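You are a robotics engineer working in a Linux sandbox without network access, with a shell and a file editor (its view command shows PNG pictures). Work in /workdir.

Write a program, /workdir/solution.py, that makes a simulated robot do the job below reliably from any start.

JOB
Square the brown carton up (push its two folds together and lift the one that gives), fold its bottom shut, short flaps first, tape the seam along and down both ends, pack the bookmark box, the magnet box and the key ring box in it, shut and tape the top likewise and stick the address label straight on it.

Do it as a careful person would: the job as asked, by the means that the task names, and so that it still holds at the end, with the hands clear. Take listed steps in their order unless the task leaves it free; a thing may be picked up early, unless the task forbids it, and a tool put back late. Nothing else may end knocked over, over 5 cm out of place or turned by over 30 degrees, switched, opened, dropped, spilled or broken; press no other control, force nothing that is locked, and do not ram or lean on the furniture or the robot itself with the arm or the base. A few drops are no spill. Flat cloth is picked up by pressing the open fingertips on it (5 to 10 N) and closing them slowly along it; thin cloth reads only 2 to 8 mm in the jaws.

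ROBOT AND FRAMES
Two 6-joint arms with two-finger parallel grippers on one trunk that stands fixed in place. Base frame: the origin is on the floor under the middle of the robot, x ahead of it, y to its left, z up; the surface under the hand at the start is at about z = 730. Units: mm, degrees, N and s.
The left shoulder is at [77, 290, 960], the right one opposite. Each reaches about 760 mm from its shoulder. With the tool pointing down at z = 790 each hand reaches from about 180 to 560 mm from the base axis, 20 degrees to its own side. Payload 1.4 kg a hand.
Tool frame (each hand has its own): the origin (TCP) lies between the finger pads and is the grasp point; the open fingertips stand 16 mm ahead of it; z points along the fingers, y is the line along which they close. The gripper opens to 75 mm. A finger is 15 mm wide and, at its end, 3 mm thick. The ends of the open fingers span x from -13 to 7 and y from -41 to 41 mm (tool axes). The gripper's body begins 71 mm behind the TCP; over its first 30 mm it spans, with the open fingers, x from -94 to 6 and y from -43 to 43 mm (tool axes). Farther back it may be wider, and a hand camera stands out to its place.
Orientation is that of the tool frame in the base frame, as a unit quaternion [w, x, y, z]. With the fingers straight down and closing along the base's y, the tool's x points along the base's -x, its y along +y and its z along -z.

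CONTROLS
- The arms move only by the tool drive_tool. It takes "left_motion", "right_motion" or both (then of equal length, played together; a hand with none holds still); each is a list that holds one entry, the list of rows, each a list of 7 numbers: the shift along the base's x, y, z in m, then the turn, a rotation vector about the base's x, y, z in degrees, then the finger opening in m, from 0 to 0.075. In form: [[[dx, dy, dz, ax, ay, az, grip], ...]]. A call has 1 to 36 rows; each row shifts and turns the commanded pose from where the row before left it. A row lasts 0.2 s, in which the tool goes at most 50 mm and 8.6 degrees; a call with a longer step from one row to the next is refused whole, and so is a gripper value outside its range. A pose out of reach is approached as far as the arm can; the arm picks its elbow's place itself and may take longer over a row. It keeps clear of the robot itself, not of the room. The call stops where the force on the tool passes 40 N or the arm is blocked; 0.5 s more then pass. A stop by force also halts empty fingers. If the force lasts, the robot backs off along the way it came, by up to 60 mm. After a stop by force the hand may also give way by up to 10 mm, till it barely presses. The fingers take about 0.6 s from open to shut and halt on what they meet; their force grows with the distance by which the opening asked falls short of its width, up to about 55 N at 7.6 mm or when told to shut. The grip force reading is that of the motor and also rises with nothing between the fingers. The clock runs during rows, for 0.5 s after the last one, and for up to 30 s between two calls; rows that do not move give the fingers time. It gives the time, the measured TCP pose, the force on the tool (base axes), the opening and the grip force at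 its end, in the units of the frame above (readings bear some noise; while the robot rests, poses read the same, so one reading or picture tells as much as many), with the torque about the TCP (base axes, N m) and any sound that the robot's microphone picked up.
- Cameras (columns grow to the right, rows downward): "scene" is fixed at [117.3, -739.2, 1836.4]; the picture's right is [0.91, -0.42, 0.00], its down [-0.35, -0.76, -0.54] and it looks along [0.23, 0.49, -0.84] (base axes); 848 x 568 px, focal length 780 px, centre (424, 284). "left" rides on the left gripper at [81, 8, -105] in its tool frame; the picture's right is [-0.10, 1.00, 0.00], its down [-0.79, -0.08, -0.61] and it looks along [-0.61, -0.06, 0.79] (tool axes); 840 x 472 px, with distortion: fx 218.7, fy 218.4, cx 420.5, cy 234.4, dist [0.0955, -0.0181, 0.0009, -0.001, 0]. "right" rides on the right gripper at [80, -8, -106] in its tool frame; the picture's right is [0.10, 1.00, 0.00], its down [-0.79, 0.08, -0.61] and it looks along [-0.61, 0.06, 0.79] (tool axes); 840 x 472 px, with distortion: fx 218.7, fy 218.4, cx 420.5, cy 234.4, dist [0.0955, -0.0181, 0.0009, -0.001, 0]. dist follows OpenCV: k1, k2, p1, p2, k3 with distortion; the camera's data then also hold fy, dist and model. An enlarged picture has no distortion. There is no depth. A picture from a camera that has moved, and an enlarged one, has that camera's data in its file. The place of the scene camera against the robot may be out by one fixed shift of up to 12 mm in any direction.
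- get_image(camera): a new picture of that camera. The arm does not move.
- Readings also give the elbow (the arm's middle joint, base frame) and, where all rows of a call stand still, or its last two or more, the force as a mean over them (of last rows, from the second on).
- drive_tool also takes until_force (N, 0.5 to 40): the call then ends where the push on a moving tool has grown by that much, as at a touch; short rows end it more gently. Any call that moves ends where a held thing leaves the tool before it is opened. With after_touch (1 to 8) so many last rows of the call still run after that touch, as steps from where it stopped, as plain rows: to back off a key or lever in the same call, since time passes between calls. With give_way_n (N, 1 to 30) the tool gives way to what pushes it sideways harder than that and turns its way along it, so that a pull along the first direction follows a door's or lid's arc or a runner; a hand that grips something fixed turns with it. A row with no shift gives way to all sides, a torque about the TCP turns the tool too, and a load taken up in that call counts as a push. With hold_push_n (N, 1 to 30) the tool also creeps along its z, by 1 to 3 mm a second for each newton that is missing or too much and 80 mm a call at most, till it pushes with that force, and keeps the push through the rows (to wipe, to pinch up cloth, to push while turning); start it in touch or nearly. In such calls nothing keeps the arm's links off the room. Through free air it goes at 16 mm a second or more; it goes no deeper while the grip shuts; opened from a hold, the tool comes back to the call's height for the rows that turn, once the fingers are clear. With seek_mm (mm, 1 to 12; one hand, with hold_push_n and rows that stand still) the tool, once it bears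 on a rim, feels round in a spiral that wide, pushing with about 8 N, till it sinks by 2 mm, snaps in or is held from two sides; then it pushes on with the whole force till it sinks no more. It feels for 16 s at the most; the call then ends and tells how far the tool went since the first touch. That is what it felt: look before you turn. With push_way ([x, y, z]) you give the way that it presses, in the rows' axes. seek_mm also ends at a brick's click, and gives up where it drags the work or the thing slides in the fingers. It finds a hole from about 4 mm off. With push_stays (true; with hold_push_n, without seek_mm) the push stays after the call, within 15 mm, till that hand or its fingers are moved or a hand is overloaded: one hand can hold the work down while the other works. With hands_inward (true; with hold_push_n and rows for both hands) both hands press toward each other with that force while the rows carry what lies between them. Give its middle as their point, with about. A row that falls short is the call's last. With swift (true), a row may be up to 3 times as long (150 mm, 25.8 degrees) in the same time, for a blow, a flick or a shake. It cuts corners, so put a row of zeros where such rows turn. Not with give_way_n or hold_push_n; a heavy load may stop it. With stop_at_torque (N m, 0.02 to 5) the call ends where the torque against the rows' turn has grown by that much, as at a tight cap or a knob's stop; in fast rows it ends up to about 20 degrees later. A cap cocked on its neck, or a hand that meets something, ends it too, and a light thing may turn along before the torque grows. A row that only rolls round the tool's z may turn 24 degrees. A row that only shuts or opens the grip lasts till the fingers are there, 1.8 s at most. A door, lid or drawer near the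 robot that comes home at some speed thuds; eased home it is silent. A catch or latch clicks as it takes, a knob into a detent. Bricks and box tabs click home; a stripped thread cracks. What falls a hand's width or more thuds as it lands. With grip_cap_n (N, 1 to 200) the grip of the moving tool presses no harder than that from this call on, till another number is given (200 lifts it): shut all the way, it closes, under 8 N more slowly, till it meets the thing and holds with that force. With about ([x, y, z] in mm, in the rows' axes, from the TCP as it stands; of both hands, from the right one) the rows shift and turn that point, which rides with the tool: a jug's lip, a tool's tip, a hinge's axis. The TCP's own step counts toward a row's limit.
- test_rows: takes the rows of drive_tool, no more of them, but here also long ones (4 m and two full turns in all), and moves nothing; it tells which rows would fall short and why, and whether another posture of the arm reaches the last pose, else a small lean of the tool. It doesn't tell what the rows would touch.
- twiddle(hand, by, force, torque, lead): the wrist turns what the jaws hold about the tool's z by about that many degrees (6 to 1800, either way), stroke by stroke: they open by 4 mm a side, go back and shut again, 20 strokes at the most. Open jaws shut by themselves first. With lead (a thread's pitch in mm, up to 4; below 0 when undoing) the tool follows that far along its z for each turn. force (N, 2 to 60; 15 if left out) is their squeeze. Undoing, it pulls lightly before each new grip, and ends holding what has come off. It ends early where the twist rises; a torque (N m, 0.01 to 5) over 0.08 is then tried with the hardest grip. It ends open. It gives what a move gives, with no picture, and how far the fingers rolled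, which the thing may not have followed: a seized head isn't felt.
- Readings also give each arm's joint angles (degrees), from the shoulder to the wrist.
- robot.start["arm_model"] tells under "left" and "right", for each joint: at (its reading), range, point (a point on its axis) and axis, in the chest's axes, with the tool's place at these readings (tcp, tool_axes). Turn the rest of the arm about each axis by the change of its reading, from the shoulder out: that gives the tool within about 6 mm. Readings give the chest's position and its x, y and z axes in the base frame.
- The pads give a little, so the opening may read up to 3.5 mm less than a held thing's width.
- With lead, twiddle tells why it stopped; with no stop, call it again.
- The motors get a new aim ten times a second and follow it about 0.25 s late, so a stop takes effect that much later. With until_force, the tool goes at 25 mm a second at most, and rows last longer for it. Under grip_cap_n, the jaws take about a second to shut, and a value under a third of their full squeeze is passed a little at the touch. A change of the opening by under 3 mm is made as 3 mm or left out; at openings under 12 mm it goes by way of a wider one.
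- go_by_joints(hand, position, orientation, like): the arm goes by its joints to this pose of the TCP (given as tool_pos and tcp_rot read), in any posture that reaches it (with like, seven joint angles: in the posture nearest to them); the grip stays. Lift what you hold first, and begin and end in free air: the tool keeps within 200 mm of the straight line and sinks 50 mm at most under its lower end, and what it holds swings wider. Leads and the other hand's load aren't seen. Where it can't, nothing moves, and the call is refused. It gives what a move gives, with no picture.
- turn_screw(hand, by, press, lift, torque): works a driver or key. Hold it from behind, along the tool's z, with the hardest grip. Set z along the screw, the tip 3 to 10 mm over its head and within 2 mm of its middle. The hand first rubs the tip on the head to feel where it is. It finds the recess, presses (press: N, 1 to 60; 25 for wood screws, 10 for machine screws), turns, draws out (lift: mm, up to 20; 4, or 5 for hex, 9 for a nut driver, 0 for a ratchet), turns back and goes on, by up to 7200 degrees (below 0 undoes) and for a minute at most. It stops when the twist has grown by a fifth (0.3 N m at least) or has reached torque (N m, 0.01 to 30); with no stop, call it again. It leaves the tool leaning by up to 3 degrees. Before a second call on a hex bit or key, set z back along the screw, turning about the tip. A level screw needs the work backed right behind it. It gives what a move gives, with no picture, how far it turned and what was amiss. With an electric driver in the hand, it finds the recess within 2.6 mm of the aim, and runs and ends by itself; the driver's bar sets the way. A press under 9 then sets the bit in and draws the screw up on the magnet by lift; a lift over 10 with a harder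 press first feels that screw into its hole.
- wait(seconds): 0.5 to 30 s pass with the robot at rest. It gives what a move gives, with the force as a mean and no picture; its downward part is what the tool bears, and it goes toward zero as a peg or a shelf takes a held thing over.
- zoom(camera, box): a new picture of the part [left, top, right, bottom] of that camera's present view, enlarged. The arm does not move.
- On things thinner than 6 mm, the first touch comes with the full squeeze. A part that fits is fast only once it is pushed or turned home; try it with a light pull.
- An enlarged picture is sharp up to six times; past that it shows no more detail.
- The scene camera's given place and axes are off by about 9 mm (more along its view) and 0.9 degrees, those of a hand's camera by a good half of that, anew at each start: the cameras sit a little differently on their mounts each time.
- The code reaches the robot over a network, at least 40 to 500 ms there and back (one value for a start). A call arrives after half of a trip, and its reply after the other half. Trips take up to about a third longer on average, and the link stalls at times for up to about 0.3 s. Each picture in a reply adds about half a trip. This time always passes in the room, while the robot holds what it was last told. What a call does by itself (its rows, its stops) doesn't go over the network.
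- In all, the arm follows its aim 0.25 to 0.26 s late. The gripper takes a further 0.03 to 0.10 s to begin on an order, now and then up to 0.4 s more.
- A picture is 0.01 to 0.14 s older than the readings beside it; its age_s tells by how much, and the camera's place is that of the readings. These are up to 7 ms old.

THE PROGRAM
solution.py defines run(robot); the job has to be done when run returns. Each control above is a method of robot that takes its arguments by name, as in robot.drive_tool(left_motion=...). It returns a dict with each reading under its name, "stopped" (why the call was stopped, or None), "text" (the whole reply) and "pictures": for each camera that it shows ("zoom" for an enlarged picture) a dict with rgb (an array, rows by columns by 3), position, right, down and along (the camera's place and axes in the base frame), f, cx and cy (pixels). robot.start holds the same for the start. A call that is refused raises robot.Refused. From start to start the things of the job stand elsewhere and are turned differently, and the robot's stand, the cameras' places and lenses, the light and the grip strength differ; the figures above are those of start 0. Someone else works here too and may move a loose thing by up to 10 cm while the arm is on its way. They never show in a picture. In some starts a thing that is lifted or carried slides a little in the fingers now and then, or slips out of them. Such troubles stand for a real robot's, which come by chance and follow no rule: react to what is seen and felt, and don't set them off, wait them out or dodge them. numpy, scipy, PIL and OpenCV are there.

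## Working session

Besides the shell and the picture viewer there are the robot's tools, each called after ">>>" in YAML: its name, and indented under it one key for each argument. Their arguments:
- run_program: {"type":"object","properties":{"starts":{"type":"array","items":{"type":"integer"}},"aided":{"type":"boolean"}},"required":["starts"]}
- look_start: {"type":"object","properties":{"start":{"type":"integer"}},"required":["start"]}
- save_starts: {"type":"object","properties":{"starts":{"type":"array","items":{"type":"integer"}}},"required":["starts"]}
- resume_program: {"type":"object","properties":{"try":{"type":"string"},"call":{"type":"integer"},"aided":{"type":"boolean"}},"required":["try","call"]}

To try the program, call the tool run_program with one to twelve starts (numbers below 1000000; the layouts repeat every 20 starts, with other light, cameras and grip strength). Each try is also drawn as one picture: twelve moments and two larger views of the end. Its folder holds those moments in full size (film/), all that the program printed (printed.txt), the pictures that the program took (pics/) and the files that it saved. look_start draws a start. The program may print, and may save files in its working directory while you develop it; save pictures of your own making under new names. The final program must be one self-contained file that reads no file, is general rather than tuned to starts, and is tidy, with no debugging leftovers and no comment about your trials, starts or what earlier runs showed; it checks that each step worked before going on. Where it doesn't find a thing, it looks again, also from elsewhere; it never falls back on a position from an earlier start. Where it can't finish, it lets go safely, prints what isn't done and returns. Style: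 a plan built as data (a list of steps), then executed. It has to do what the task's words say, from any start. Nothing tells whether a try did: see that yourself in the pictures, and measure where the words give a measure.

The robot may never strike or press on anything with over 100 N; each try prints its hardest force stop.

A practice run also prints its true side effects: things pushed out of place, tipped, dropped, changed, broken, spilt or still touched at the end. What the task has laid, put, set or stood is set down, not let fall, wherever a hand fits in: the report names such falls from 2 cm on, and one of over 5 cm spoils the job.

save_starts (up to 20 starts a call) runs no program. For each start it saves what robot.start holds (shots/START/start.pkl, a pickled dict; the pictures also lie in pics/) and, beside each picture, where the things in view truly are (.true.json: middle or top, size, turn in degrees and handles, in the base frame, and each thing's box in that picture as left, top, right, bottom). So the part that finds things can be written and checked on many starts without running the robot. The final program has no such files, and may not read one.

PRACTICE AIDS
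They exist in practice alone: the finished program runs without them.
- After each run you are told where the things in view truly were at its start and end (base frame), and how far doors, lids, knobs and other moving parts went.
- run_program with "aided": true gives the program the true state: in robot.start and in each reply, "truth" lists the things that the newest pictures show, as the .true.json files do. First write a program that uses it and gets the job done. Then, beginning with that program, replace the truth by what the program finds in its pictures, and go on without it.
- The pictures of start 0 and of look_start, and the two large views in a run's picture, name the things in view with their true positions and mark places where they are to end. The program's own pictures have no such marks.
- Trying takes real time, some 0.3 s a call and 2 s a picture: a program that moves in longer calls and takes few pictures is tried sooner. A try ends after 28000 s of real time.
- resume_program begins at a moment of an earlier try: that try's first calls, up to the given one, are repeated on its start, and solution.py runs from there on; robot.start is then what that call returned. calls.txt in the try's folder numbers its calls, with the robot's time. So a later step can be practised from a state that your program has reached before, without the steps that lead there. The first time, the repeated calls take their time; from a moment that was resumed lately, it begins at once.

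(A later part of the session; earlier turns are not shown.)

```bash
cd /workdir && wc -l fin/*.py && ls runs | tail -20 && ls dev
```

```text
   243 fin/a_geometry.py
   424 fin/b_rig.py
   254 fin/c_sight.py
   319 fin/d_things.py
   253 fin/e_find.py
   228 fin/f_job.py
   216 fin/g_clear.py
   322 fin/h_open.py
   250 fin/i_fold.py
   154 fin/j_tape.py
   145 fin/k_turn.py
    98 fin/l_pack.py
   113 fin/m_label.py
   105 fin/z_plan.py
  3124 total
089_start13
089_start2
089_start6
089_start7
090_start0
090_start10
090_start11
090_start13
090_start14
090_start16
090_start8
090_start9
091_start1
091_start15
091_start17
091_start18
091_start19
091_start3
091_start4
091_start5
G
L
R
S
T
Z
a1.py
a2.py
a3.py
an.py
ba.py
ba2.py
ba3.py
ba4.py
bld
c1.py
c10.py
c11.py
c2.py
c3.py
c4.py
c5.py
c6.py
c7.py
c8.py
c9.py
cam.py
dry
dry2
dry3.py
e1.py
e2.py
e3.py
e4.py
ed.py
ends.py
g1.py
g10.py
g11.py
g12.py
g13.py
g14.py
g15.py
g16.py
g2.py
g3.py
g4.py
g5.py
g6.py
g7.py
g8.py
g9.py
h1.py
hdr.py
hook.py
k1.py
k10.py
k11.py
k12.py
k13.py
k14.py
k2.py
k3.py
k4.py
k5.py
k6.py
k7.py
k8.py
k9.py
kin.py
lay.py
lib.py
mk
mont.py
off.py
op.py
p1.py
p2.py
p3.py
p4.py
p5.py
p6.py
q1.py
q2.py
q3.py
s1.py
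sf.py
st.py
t1.py
t10.py
t11.py
t12.py
t13.py
t14.py
t15.py
t16.py
t17.py
t18.py
t19.py
t2.py
t20.py
t21.py
t22.py
t23.py
t24.py
t25.py
t26.py
t27.py
t28.py
t29.py
t3.py
t30.py
t31.py
t32.py
t33.py
t34.py
t4.py
t5.py
t6.py
t7.py
t8.py
t9.py
tp.py
tr.py
u.py
v1.py
v2.py
why.py
```

```bash
cd /workdir && cat fin/f_job.py fin/e_find.py
```

```text
# ---------------------------------------------------------------- the job's state, and looking at it

CARTON, GUN, FEEDER = "carton", "tape gun", "label feeder"
PARK = {hand: Aim(vec(200, 500 * SIDE[hand], 1040), leaning(50 * SIDE[hand], 20), 75.0) for hand in HANDS}
CLEAR_SIGHT = ry(-9)[:, 2]  # in the tool frame: the middle of what the camera sees past the fingers
GOOD_MATCH = 0.62
Load = namedtuple("Load", "name origin gap")
Load.__doc__ = "What a hand carries: its name, how it lay before, and how far it keeps the fingers apart."


def nearest_first(*offsets):
    """All combinations of the offsets, those from the start of each list first."""
    ranks = sorted(itertools.product(*(range(len(values)) for values in offsets)), key=norm)
    return [tuple(values[k] for values, k in zip(offsets, rank)) for rank in ranks]


def both_ways(step, count):
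    return [0] + [sign * step * k for k in range(1, count + 1) for sign in (1, -1)]


def displacement(a, b):
    return float(np.linalg.norm(a.outline - replace(a, centre=b.centre, rotation=b.rotation).outline, axis=1).max())


def choose(options, score, what, enough=25, least=2):
    option, margin = best(options, score, enough)
    if margin < least:
        raise Trouble(f"there is no room to {what}")
    return option


class Job:
    """What is known of the room, and the means to look at it."""

    def __init__(self, robot):
        self.rig = Rig(robot)
        self.things = self.rig.things
        self.things.update(unknown=Unknown(vec(0, 0, 0), np.eye(3)), table=Table(vec(100, 330, TABLE_Z), np.eye(3)))
        self.tints = self.gun_home = None
        self.last_seen = None  # the carton, as opposed to where it is taken to be
        self.loads, self.lost = {}, set()
        self.holding = False  # whether the left hand keeps the long flaps down
        self.sealed = False  # whether one whole strip of tape lies over them

    @property
    def carton(self):
        return self.things[CARTON]

    @carton.setter
    def carton(self, carton):
        self.things[CARTON] = carton

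    @contextmanager
    def supposing(self, name, thing):
        """For planning: the room with one thing elsewhere."""
        actual, self.things[name] = self.things[name], thing
        try:
            yield
        finally:
            self.things[name] = actual

    def space(self, thing, *without, overhang=15):
        """How far a thing would be from all others, and from hanging too far over the table's edge."""
        foot = thing.outline[thing.outline[:, 2] < thing.outline[:, 2].min() + 12]
        return min(gaps(thing.outline, self.rig.solids("table", *without)).min(),
                   overhang + 20 - self.things["table"].overhang(foot))

    def park(self, *hands):
        away = {hand: PARK[hand] for hand in hands if norm(self.rig[hand].aim.tcp - PARK[hand].tcp) > 20}
        self.rig.travel(away)

    def take(self, hand, name, aim, gap):
        """Notes that the hand has shut on a thing, which lies in it as if the hand were at the aim."""
        self.loads[hand] = Load(name, self.things.pop(name), gap)
        self.rig[hand].cargo = self.loads[hand].origin.seen_from(aim)

    def leave(self, hand, place):
        """Notes that the hand's load now lies at that place."""
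        self.things[self.loads.pop(hand).name], self.rig[hand].cargo = place, None

    def sight_load(self, hand, cameras, turns=("roll", "pitch", "turn")):
        """Measures how the load lies in the hand."""
        arm, name = self.rig[hand], self.loads[hand].name
        views, here = [View(self.rig, camera) for camera in cameras], arm.here()
        fit = refine(arm.cargo.carried(here), views, self.screens(name), ("x", "y", "z", *turns))
        if fit.match < GOOD_MATCH:
            raise Trouble(f"the {name} can't be made out in the hand")
        arm.cargo = fit.thing.seen_from(here)

    def view_from(self, hand, eye, target):
        """Takes the camera to about the eye, with the target in plain sight."""
        arm, solids, other = self.rig[hand], self.rig.solids(), self.rig[OTHER[hand]].bulk()

        def aims():
            for *shift, roll in nearest_first((0, -50, 50, -100, -160), both_ways(65, 2), (0, -50, 50, 100), both_ways(30, 3)):
                rotation = axes(target - eye - shift, SHOULDER[hand] - eye - 150 * UP) @ rz(roll) @ ry(9)
                yield Aim(eye + shift - rotation @ arm.model.mount_at, rotation, 75.0 if arm.cargo is None else 0.0)

        def score(aim, floor):
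            q, margin = arm.solve(aim)
            return 3 * margin if 3 * margin <= max(floor, 0) else min(3 * margin, self.rig.clearance(hand, q, 75, solids, other))

        self.rig.travel({hand: choose(aims(), score, f"look with the {hand} hand", least=8)})
        return View(self.rig, hand)

    def screens(self, name):
        """What may hide a thing from the cameras."""
        held = [self.rig[hand].cargo.carried(self.rig[hand].here()) for hand, load in self.loads.items() if load.name != name]
        standing = [thing for other, thing in self.things.items() if other not in (name, "unknown", "table")]
        return ROBOT_BODY + [part for thing in standing + held for part in thing.blocks()]

    def search(self, name, views):
        """Looks for a thing in all that the views show, or widely round its last place."""
        others, last = self.screens(name), self.things.get(name)
        if name == CARTON:
            if last is None:
                return find_flat_carton(views, others)
            return find_carton([last] + [self.last_seen] * (self.last_seen.upright != last.upright), views, others)
        near = None if last is None else last.centre
        if name in BOXES:
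            floors = [TABLE_Z] if last is None else [TABLE_Z, TABLE_Z + 30][:1 + int(self.things["table"].overhang([near]) > -100)]
            return max((find_box(name, views, self.tints, others, near, floor) for floor in floors), key=worth)
        return (find_gun if name == GUN else find_feeder)(views, self.tints, others, near)

    def accept(self, name, fit, doubt=0.0):
        """Notes a fit if it is good, and tells whether it was."""
        good = fit.match > GOOD_MATCH + doubt and fit.seen > 250
        if good:
            thing = fit.thing
            if name in BOXES and name in self.things:
                thing = thing.placed(thing.centre, wrap(thing.yaw, self.things[name].yaw, 180))
            self.things[name] = thing
            self.last_seen = thing if name == CARTON else self.last_seen
        return good

    def busy(self, hand):
        return hand in self.loads or self.rig[hand].cargo is not None or any(self.rig[hand].aim.push)

    def find(self, name, hand, free=(), spans=None, afresh=False):
        """Goes and looks at a thing, from more and more places until it is found."""
        views = []
        if not self.busy(OTHER[hand]):
            self.park(OTHER[hand])
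        for turn, out, height, doubt in ((0, 170, 300, 0.14), (-50, 200, 280, 0.08), (50, 200, 280, 0.04), (0, 60, 350, 0)):
            target = self.things[name].centre
            away = rz(turn) @ unit(at_height(SHOULDER[hand] - target, 0))
            views.append(self.view_from(hand, target + out * away + height * UP, target))
            close = not afresh and locate(self.things[name], views, self.screens(name), {**NEARBY, **(spans or {})}, free)
            if (close and self.accept(name, close, doubt)) or self.accept(name, self.search(name, views), doubt):
                return
        raise Trouble(f"the {name} can't be found")

    def glance(self, name, hands, free=(), spans=None):
        """Looks at a thing from where the hands are. Tells whether it was seen near its last place."""
        views = [View(self.rig, hand) for hand in hands]
        return self.accept(name, locate(self.things[name], views, self.screens(name), {**NEARBY, **(spans or {})}, free), 0.02)

    def approach(self, name, goals, free=(), leeway=18):
        """Brings the hands up to a thing and makes sure that it still lies there."""
        goals = {hand: goals[hand] for hand in HANDS if hand in goals}
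        before = self.things[name]
        try:
            self.rig.travel(goals)
        except Blocked:
            self.park(*(hand for hand in HANDS if hand in goals or not self.busy(hand)))
            self.rig.travel(goals)
        if not self.glance(name, goals, free):
            self.find(name, next(iter(goals)), free)
            if displacement(before, self.things[name]) < leeway:
                self.rig.travel(goals)
        if displacement(before, self.things[name]) >= leeway:
            raise Moved(f"the {name} has moved")


CALIBRATION_JOINTS = {
    LEFT: ((43, 43, 50, 55, 123, 38), (29, 35, 70, 34, 52, -52), (19, 31, 102, -16, 20, -9),
           (50, 19, 155, -75, 110, 84), (39, 35, 62, 70, 82, -76), (-57, 13, 134, 72, 27, 3),
           (20, 39, 60, 75, 67, 58), (94, 1, 152, -72, 158, -85), (15, -73, 146, 35, 65, 62)),
    RIGHT: ((36, 42, 71, 76, 156, 94), (-35, 14, 153, -53, 30, 42), (-21, 35, 83, 66, 47, 43),
            (36, 39, 75, 78, 122, -21), (-18, 7, 115, 14, 38, -100), (32, 4, 155, -73, 121, 33),
            (57, 6, 151, -42, 158, -110), (37, 48, 45, 58, 111, 38), (32, -54, 165, -9, 123, 44))}
# Eyes and targets: a first round over the table, and a second for what that missed.
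SURVEYS = ({LEFT: (((290, 230, 1090), (340, 170, 730)), ((420, 120, 1100), (580, 80, 760)), ((300, 60, 1090), (330, -30, 730))),
            RIGHT: (((300, -200, 1100), (360, -170, 730)), ((420, -300, 1100), (560, -250, 740)),
                    ((380, -500, 1090), (520, -560, 750)), ((260, -480, 1090), (300, -570, 730)))},
           {LEFT: (((260, 60, 1060), (220, 90, 730)), ((400, 280, 1080), (560, 120, 760)), ((380, -20, 1100), (480, -60, 730))),
            RIGHT: (((260, -330, 1080), (260, -280, 730)), ((380, -120, 1100), (500, -40, 730)), ((330, -640, 1060), (440, -620, 750)))})


def look_round(job, sights, hand):
    views = [job.view_from(hand, vec(*eye), vec(*target)) for eye, target in sights[hand]]
    job.park(hand)
    return views


def survey(job):
    """Calibrates the arms on the table and the leaflet, and finds all things of the job."""
    rig, views, overview = job.rig, [], []
    job.park(*HANDS)
    for hand in HANDS:
        for joints in CALIBRATION_JOINTS[hand]:
            rig.travel({hand: Aim(*forward(hand, vec(*joints)), 75.0)})
            views.append(View(rig, hand))
        overview += look_round(job, SURVEYS[0], hand)
    views += overview
    leaflet = find_leaflet(views[::2], calibrate(rig, views))
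    if leaflet.match < GOOD_MATCH:
        raise Trouble("the leaflet can't be made out")
    job.things["leaflet"], job.tints = leaflet.thing, table_tints(views)
    missing = [FEEDER, *BOXES, GUN, CARTON]
    for sights in (*SURVEYS[1:], None):
        missing = [name for name in missing if not job.accept(name, job.search(name, overview))]
        if missing and sights is None:
            raise Trouble(f"the {' and the '.join(missing)} can't be found")
        if missing:
            overview += [view for hand in HANDS for view in look_round(job, sights, hand)]
    table = find_table(views, job.screens("table"))
    if table.match < GOOD_MATCH:
        raise Trouble("the table's edges can't be made out")
    plate = locate(Plate(vec(0, 0, 0), np.eye(3)), views, [], {"x": 21}, ["z"])
    shift = vec(-plate.thing.centre[0] * (plate.match > GOOD_MATCH), 0, 0)
    job.things["table"] = level(rig, table.thing, views, shift)
    for name in ("leaflet", FEEDER, *BOXES, GUN, CARTON):
        thing = job.things[name].varied("x", shift[0])
        job.things[name] = refine(thing, views, job.screens(name), ("x", "y", "yaw"), (4, 3, 2, 2)).thing
    del job.things["unknown"]


# ---------------------------------------------------------------- finding things in views

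Fit = namedtuple("Fit", "thing match seen")
Fit.__doc__ = "A fitted thing, the share of its visible edges that the views bear out, and their length (mm)."


def edge_samples(thing, spacing=None):
    """For points along the thing's sharp edges: which edge each lies on, and how far along it."""
    edges = np.array(thing.edges())
    counts = np.maximum(1, np.round(np.linalg.norm(edges[:, 1] - edges[:, 0], axis=1) / (spacing or thing.spacing)))
    counts = counts.astype(int) * thing.sharp()
    return np.repeat(np.arange(len(edges)), counts), np.concatenate([(np.arange(n) + 0.5) / max(n, 1) for n in counts])


def edge_points(thing, samples):
    edges = np.array(thing.edges())[samples[0]] @ thing.rotation.T + thing.centre
    return edges[:, 0] + (edges[:, 1] - edges[:, 0]) * samples[1][:, None], unit(edges[:, 1] - edges[:, 0])


def hidden(eye, points, blocks):
    """Which points lie behind one of the blocks."""
    if not blocks:
        return np.zeros(len(points), bool)
    solids = stacked(blocks)
    start = (eye - solids.centre)[:, None] @ solids.rotation
    way = unit(points - eye) @ solids.rotation + 1e-9
    half = np.maximum(solids.half - 1.5, 0.1)[:, None]
    a, b = (-half - start) / way, (half - start) / way
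    entry, leave = np.minimum(a, b).max(-1), np.maximum(a, b).min(-1)
    return ((entry < leave) & (entry > 0) & (entry < np.linalg.norm(points - eye, axis=1) - 2.5)).any(0)


def in_picture(view, points, tangents):
    """Pixels of edge points, the edges' normals there, and pixels per mm along them."""
    pixels = view.pixels(points)
    along = view.pixels(points + tangents) - pixels + 1e-9
    return pixels, unit(along)[:, ::-1] * (1, -1), np.linalg.norm(along, axis=1)


def rough_fits(thing, views, others, spans, keep=4):
    """Tries all poses and shapes within the spans, coarsely. Gives the best few that differ."""
    def steps(name, step):
        return step * np.arange(-(spans.get(name, 0) // step), spans.get(name, 0) // step + 1)

    size = np.linalg.norm(np.reshape(thing.edges(), (-1, 3)), axis=1).max()
    shifts = np.array([(x, y, 0) for x in steps("x", 7) for y in steps("y", 7)], "f4")
    names = [name for name in spans if name not in ("x", "y")]
    results = []
    for amounts in itertools.product(*(steps(name, min(6, 600 / size) if name == "yaw" else 6) for name in names)):
        shape = thing
        for name, amount in zip(names, amounts):
            shape = shape.varied(name, amount)
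        points, tangents = edge_points(shape, edge_samples(shape, 1.6 * shape.spacing))
        screens, score = shape.screens(), np.zeros(len(shifts))
        for view in views:
            plain = ~hidden(view.centre, points, screens + (others if len(shifts) < 200 else []))
            normals = in_picture(view, points[plain], tangents[plain])[1]
            directions = np.round(np.degrees(np.arctan2(normals[:, 1], normals[:, 0])) / 22.5).astype(int) % 8
            moved = points[plain].astype("f4") + shifts[:, None]
            pixels = view.pixels(moved)
            shown = view.shows(moved, pixels)
            cell = np.where(shown[..., None], pixels / 2 + 0.5, 0).astype(int)
            score += ((view.edge_maps[directions, cell[..., 1], cell[..., 0]].astype("f4") - 0.4) * shown).sum(1)
        results += [(score[i], replace(shape, centre=shape.centre + shifts[i])) for i in np.argsort(-score)[:12]]
    chosen, samples = [], edge_samples(thing, 4 * thing.spacing)
    for _, shape in sorted(results, key=lambda result: -result[0]):
        points = edge_points(shape, samples)[0]
        if all(np.linalg.norm(points - other, axis=1).max() > 17 for _, other in chosen):
            chosen.append((shape, points))
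            if len(chosen) == keep:
                break
    return [shape for shape, _ in chosen]


def edge_offsets(view, pixels, normals, reach):
    """How far along its normal the best edge lies from each pixel, and how strong that is."""
    offsets = np.arange(-reach - 0.5, reach + 0.51, 0.5)
    grid = (pixels[:, None] + offsets[:, None] * normals[:, None]).astype("f4")
    sideways_ = (1.5 * normals[:, None, ::-1] * (1, -1)).astype("f4")
    slopes = (sum(cv2.remap(image, grid + k * sideways_, None, cv2.INTER_LINEAR) / 3 for k in (-1, 0, 1))
              for image in view.slopes)
    strength = edge_strength(*slopes, normals[:, None, :1], normals[:, None, 1:])
    peaks = (strength[:, 1:-1] >= strength[:, :-2]) & (strength[:, 1:-1] >= strength[:, 2:])
    strength = strength[:, 1:-1] * peaks
    pick = (strength * np.exp(-(offsets[1:-1] / reach) ** 2 / 2)).argmax(1)
    return offsets[1:-1][pick], strength[np.arange(len(pick)), pick]


def refine(thing, views, others, names, reaches=(7, 6, 5, 4, 3, 3, 2.5, 2, 2)):
    """Draws the thing's edges onto those in the views, by varying the named values."""
    match = seen = 0
    for reach in reaches:
        samples = edge_samples(thing)
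        points, tangents = edge_points(thing, samples)
        moved = [edge_points(thing.varied(name, 0.1), samples)[0] for name in names]
        screens, rows, found = thing.screens() + others, [], []
        for view in views:
            pixels, normals, scale = in_picture(view, points, tangents)
            use = view.shows(points, pixels) & (scale > 0.15) & ~hidden(view.centre, points, screens)
            if use.any():
                slopes = [((view.pixels(p[use]) - pixels[use]) * normals[use]).sum(1) / 0.1 for p in moved]
                rows.append(np.reshape(slopes, (len(names), use.sum())).T)
                found.append(edge_offsets(view, pixels[use], normals[use], reach))
        if not rows:
            return Fit(thing, 0, 0)
        rows, (offset, strength) = np.vstack(rows), np.hstack(found)
        change = np.zeros(len(names))
        for _ in range(4):
            weight = strength ** 2 / (1 + ((offset - rows @ change) / (0.4 * reach)) ** 2)
            change = np.linalg.solve(rows.T @ (rows * weight[:, None]) + 0.05 * np.eye(len(names)), rows.T @ (weight * offset))
        for name, amount in zip(names, change):
            thing = thing.varied(name, amount)
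        match, seen = float(np.mean(np.minimum(strength / 0.45, 1) ** 2)), len(offset) * thing.spacing
    return Fit(thing, match, seen)


def worth(fit):
    return (fit.match - 0.3) * fit.seen


def locate(thing, views, others, spans, free=()):
    """The best fit of a thing within the spans; the values named in free are only refined."""
    names = list(dict.fromkeys([*spans, *free]))
    fits = [refine(rough, views, others, names) for rough in rough_fits(thing, views, others, spans)]
    return max(fits, key=worth)


def colours_from_above(views, sheet):
    """Each view's colours on a level sheet, and where it looks down on that steeply enough."""
    points = sheet_points(sheet)
    for view in views:
        colours, valid = view.sample(view.colours(), points)
        valid &= unit(view.centre - points)[..., 2] > 0.5
        valid &= ~hidden(view.centre, points.reshape(-1, 3), ROBOT_BODY).reshape(valid.shape)
        yield view, colours, valid


def table_tints(views):
    """For each camera: how it renders the colour of the table."""
    sheet, tints = from_above(TABLE_Z, 10, 520, 310, 150, -650), {}
    for hand in HANDS:
        colours = np.vstack([c[valid] for view, c, valid in colours_from_above(views, sheet) if view.hand == hand])
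        tints[hand] = np.median(colours[colours[:, 0] > np.median(colours[:, 0])], 0)
    return tints


def coloured(hue):
    """A test for one colour, given as its difference from the table's."""
    def likeness(colours):
        return np.clip(2 - 2.5 * np.linalg.norm(colours[..., 1:] - hue, axis=-1) / norm(hue), 0, 1)
    return likeness


def white_on_dark(colours):
    return np.clip(colours[..., 0] + 0.6, -0.7, 0.7) * coloured(vec(-0.14, -0.26))(colours)


def spot(views, tints, z, likeness, shapes, yaws, near=None, step=3):
    """Where shapes (outline and weight, the later ones on top) best cover a colour, seen from above."""
    sheet = from_above(z, step, left=560)
    total = count = 0
    for view, colours, valid in colours_from_above(views, sheet):
        total, count = total + likeness(colours - tints[view.hand]) * valid, count + valid
    image, points = (total / np.maximum(count, 1)).astype("f4"), sheet_points(sheet)
    allowed = True if near is None else np.linalg.norm(points[..., :2] - near[:2], axis=-1) < 170
    radius = int(max(np.linalg.norm(np.array(outline)[:, 0, :2], axis=1).max() for outline, _ in shapes) / step) + 2

    def answer(yaw):
        kernel = np.zeros((2 * radius + 1,) * 2, "f4")
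        for outline, weight in shapes:
            corners = radius - (np.array(outline)[:, 0] @ rz(yaw).T)[:, 1::-1] / step
            cv2.fillPoly(kernel, [np.round(corners * 8).astype("i4")], weight, shift=3)
        cover = cv2.filter2D(image, -1, kernel / kernel[kernel > 0].sum(), borderType=cv2.BORDER_CONSTANT) * allowed
        return float(cover.max()), points.reshape(-1, 3)[cover.argmax()], yaw

    return max(map(answer, yaws), key=lambda result: result[0])


BOXES = {"bookmark box": ((160, 42, 24), vec(-0.34, -0.05)),
         "magnet box": ((110, 55, 32), vec(-0.06, 0.17)),
         "key ring box": ((85, 52, 28), vec(0.18, -0.37))}
TEAL = vec(-0.8, -0.25)
NEARBY = {"x": 7, "y": 7, "yaw": 6}


def find_box(name, views, tints, others, near=None, floor=TABLE_Z):
    size, hue = BOXES[name]
    shapes = [(rectangle(0, 0, size[0] / 2 + 12, size[1] / 2 + 12, 0), -0.5), (rectangle(0, 0, size[0] / 2, size[1] / 2, 0), 1)]
    cover, place, yaw = spot(views, tints, floor + 0.7 * size[2], coloured(hue), shapes, range(-90, 90, 15), near)
    box = Box(at_height(place, floor + size[2] / 2), rz(yaw), size)
    return locate(box, views, others, {"x": 21, "y": 21, "yaw": 90}) if cover > 0.2 else Fit(box, 0, 0)


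def find_gun(views, tints, others, near=None):
    shapes = [(circle(*GUN_HUB[:2], 50, 0), -1), (circle(*GUN_HUB[:2], 36, 0), 1), (rectangle(-88, -17, 64, 13, 0), 1)]
    cover, place, yaw = spot(views, tints, TABLE_Z + 50, coloured(TEAL), shapes, range(-180, 180, 5), near)
    gun = Gun(at_height(place, TABLE_Z + 29), rz(yaw))
    return locate(gun, views, others, {"x": 14, "y": 14, "yaw": 12}) if cover > 0.2 else Fit(gun, 0, 0)


def find_feeder(views, tints, others, near=None):
    shapes = [(rectangle(25, 0, 59, 60, 0), -1.5), (rectangle(0, 0, *LABEL_HALF, 0), 1)]
    cover, place, yaw = spot(views, tints, TABLE_Z + 75, white_on_dark, shapes, range(-80, 81, 5), near)
    feeder = Feeder(place, rz(yaw))
    return locate(feeder, views, others, NEARBY) if cover > 0.2 else Fit(feeder, 0, 0)


def find_leaflet(views, face):
    """Fits the leaflet's outline, starting from points on its face."""
    middle = np.median(face, 0)
    normal = np.linalg.svd(face - face.mean(0), full_matrices=False)[2][2]
    rotation = rz(wrap(heading(normal), 0, 180))
    foot = middle - rotation @ ry(30)[:, 2] * (middle[2] - TABLE_Z) / cos_sin(30)[0]
    options = [Leaflet(foot + rotation @ (0, shift, 0), rotation) for shift in range(-140, 141, 8)]
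    fits = [refine(leaflet, views, ROBOT_BODY, (), (4,)) for leaflet in options]
    return refine(max(fits, key=lambda fit: fit.match).thing, views, ROBOT_BODY, ("x", "y", "yaw"))


def find_table(views, others):
    rough = locate(Table(vec(220, 250, TABLE_Z), np.eye(3)), views[::2], others, {"x": 130, "y": 110})
    return refine(rough.thing, views, others, ("x", "y", "z", "yaw", "roll", "pitch"))


def likely_shapes(carton):
    """What may have become of the carton when it was left to itself."""
    if not carton.upright:
        return [carton] if carton.under > 45 else [carton.sheared(shear) for shear in (FLAT_SHEAR, 14, 30, 46, 62, 80)]
    loose = carton.sprung()
    shapes = [carton] + [loose] * (loose.flaps != carton.flaps)
    if carton.under < 45 and carton.flap("far") < 25:
        shapes += [replace(loose, shear=shear).placed(carton.centre, carton.yaw + (carton.shear - shear) / 2)
                   for shear in (52, 64, 76, 88, 102) if abs(shear - carton.shear) > 6]
    return shapes


def find_carton(guesses, views, others):
    """Looks widely round the guesses, whatever the carton's shear and flaps may have become."""
    fits = [locate(shape, views, others, {"x": 112, "y": 112, "yaw": 30}, ["shear"]) for guess in guesses for shape in likely_shapes(guess)]
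    carton = max(fits, key=worth).thing
    if carton.upright and not carton.taped:
        for side in HANDS if carton.flap("far") < 25 else ():
            carton = locate(carton.folded(**{side: 36}), views, others, {side: 42}).thing
        for side in ("far", "near"):
            carton = locate(carton, views, others, {side: 24}).thing
        fits.append(locate(carton, views, others, {**NEARBY, "shear": 12}, SIDES))
    return max(fits, key=worth)


def find_flat_carton(views, others):
    carton = Carton(vec(400, -240, 0), ry(-90), FLAT_SHEAR).resting()
    return locate(carton, views, others, {"x": 170, "y": 190, "yaw": 50})
```

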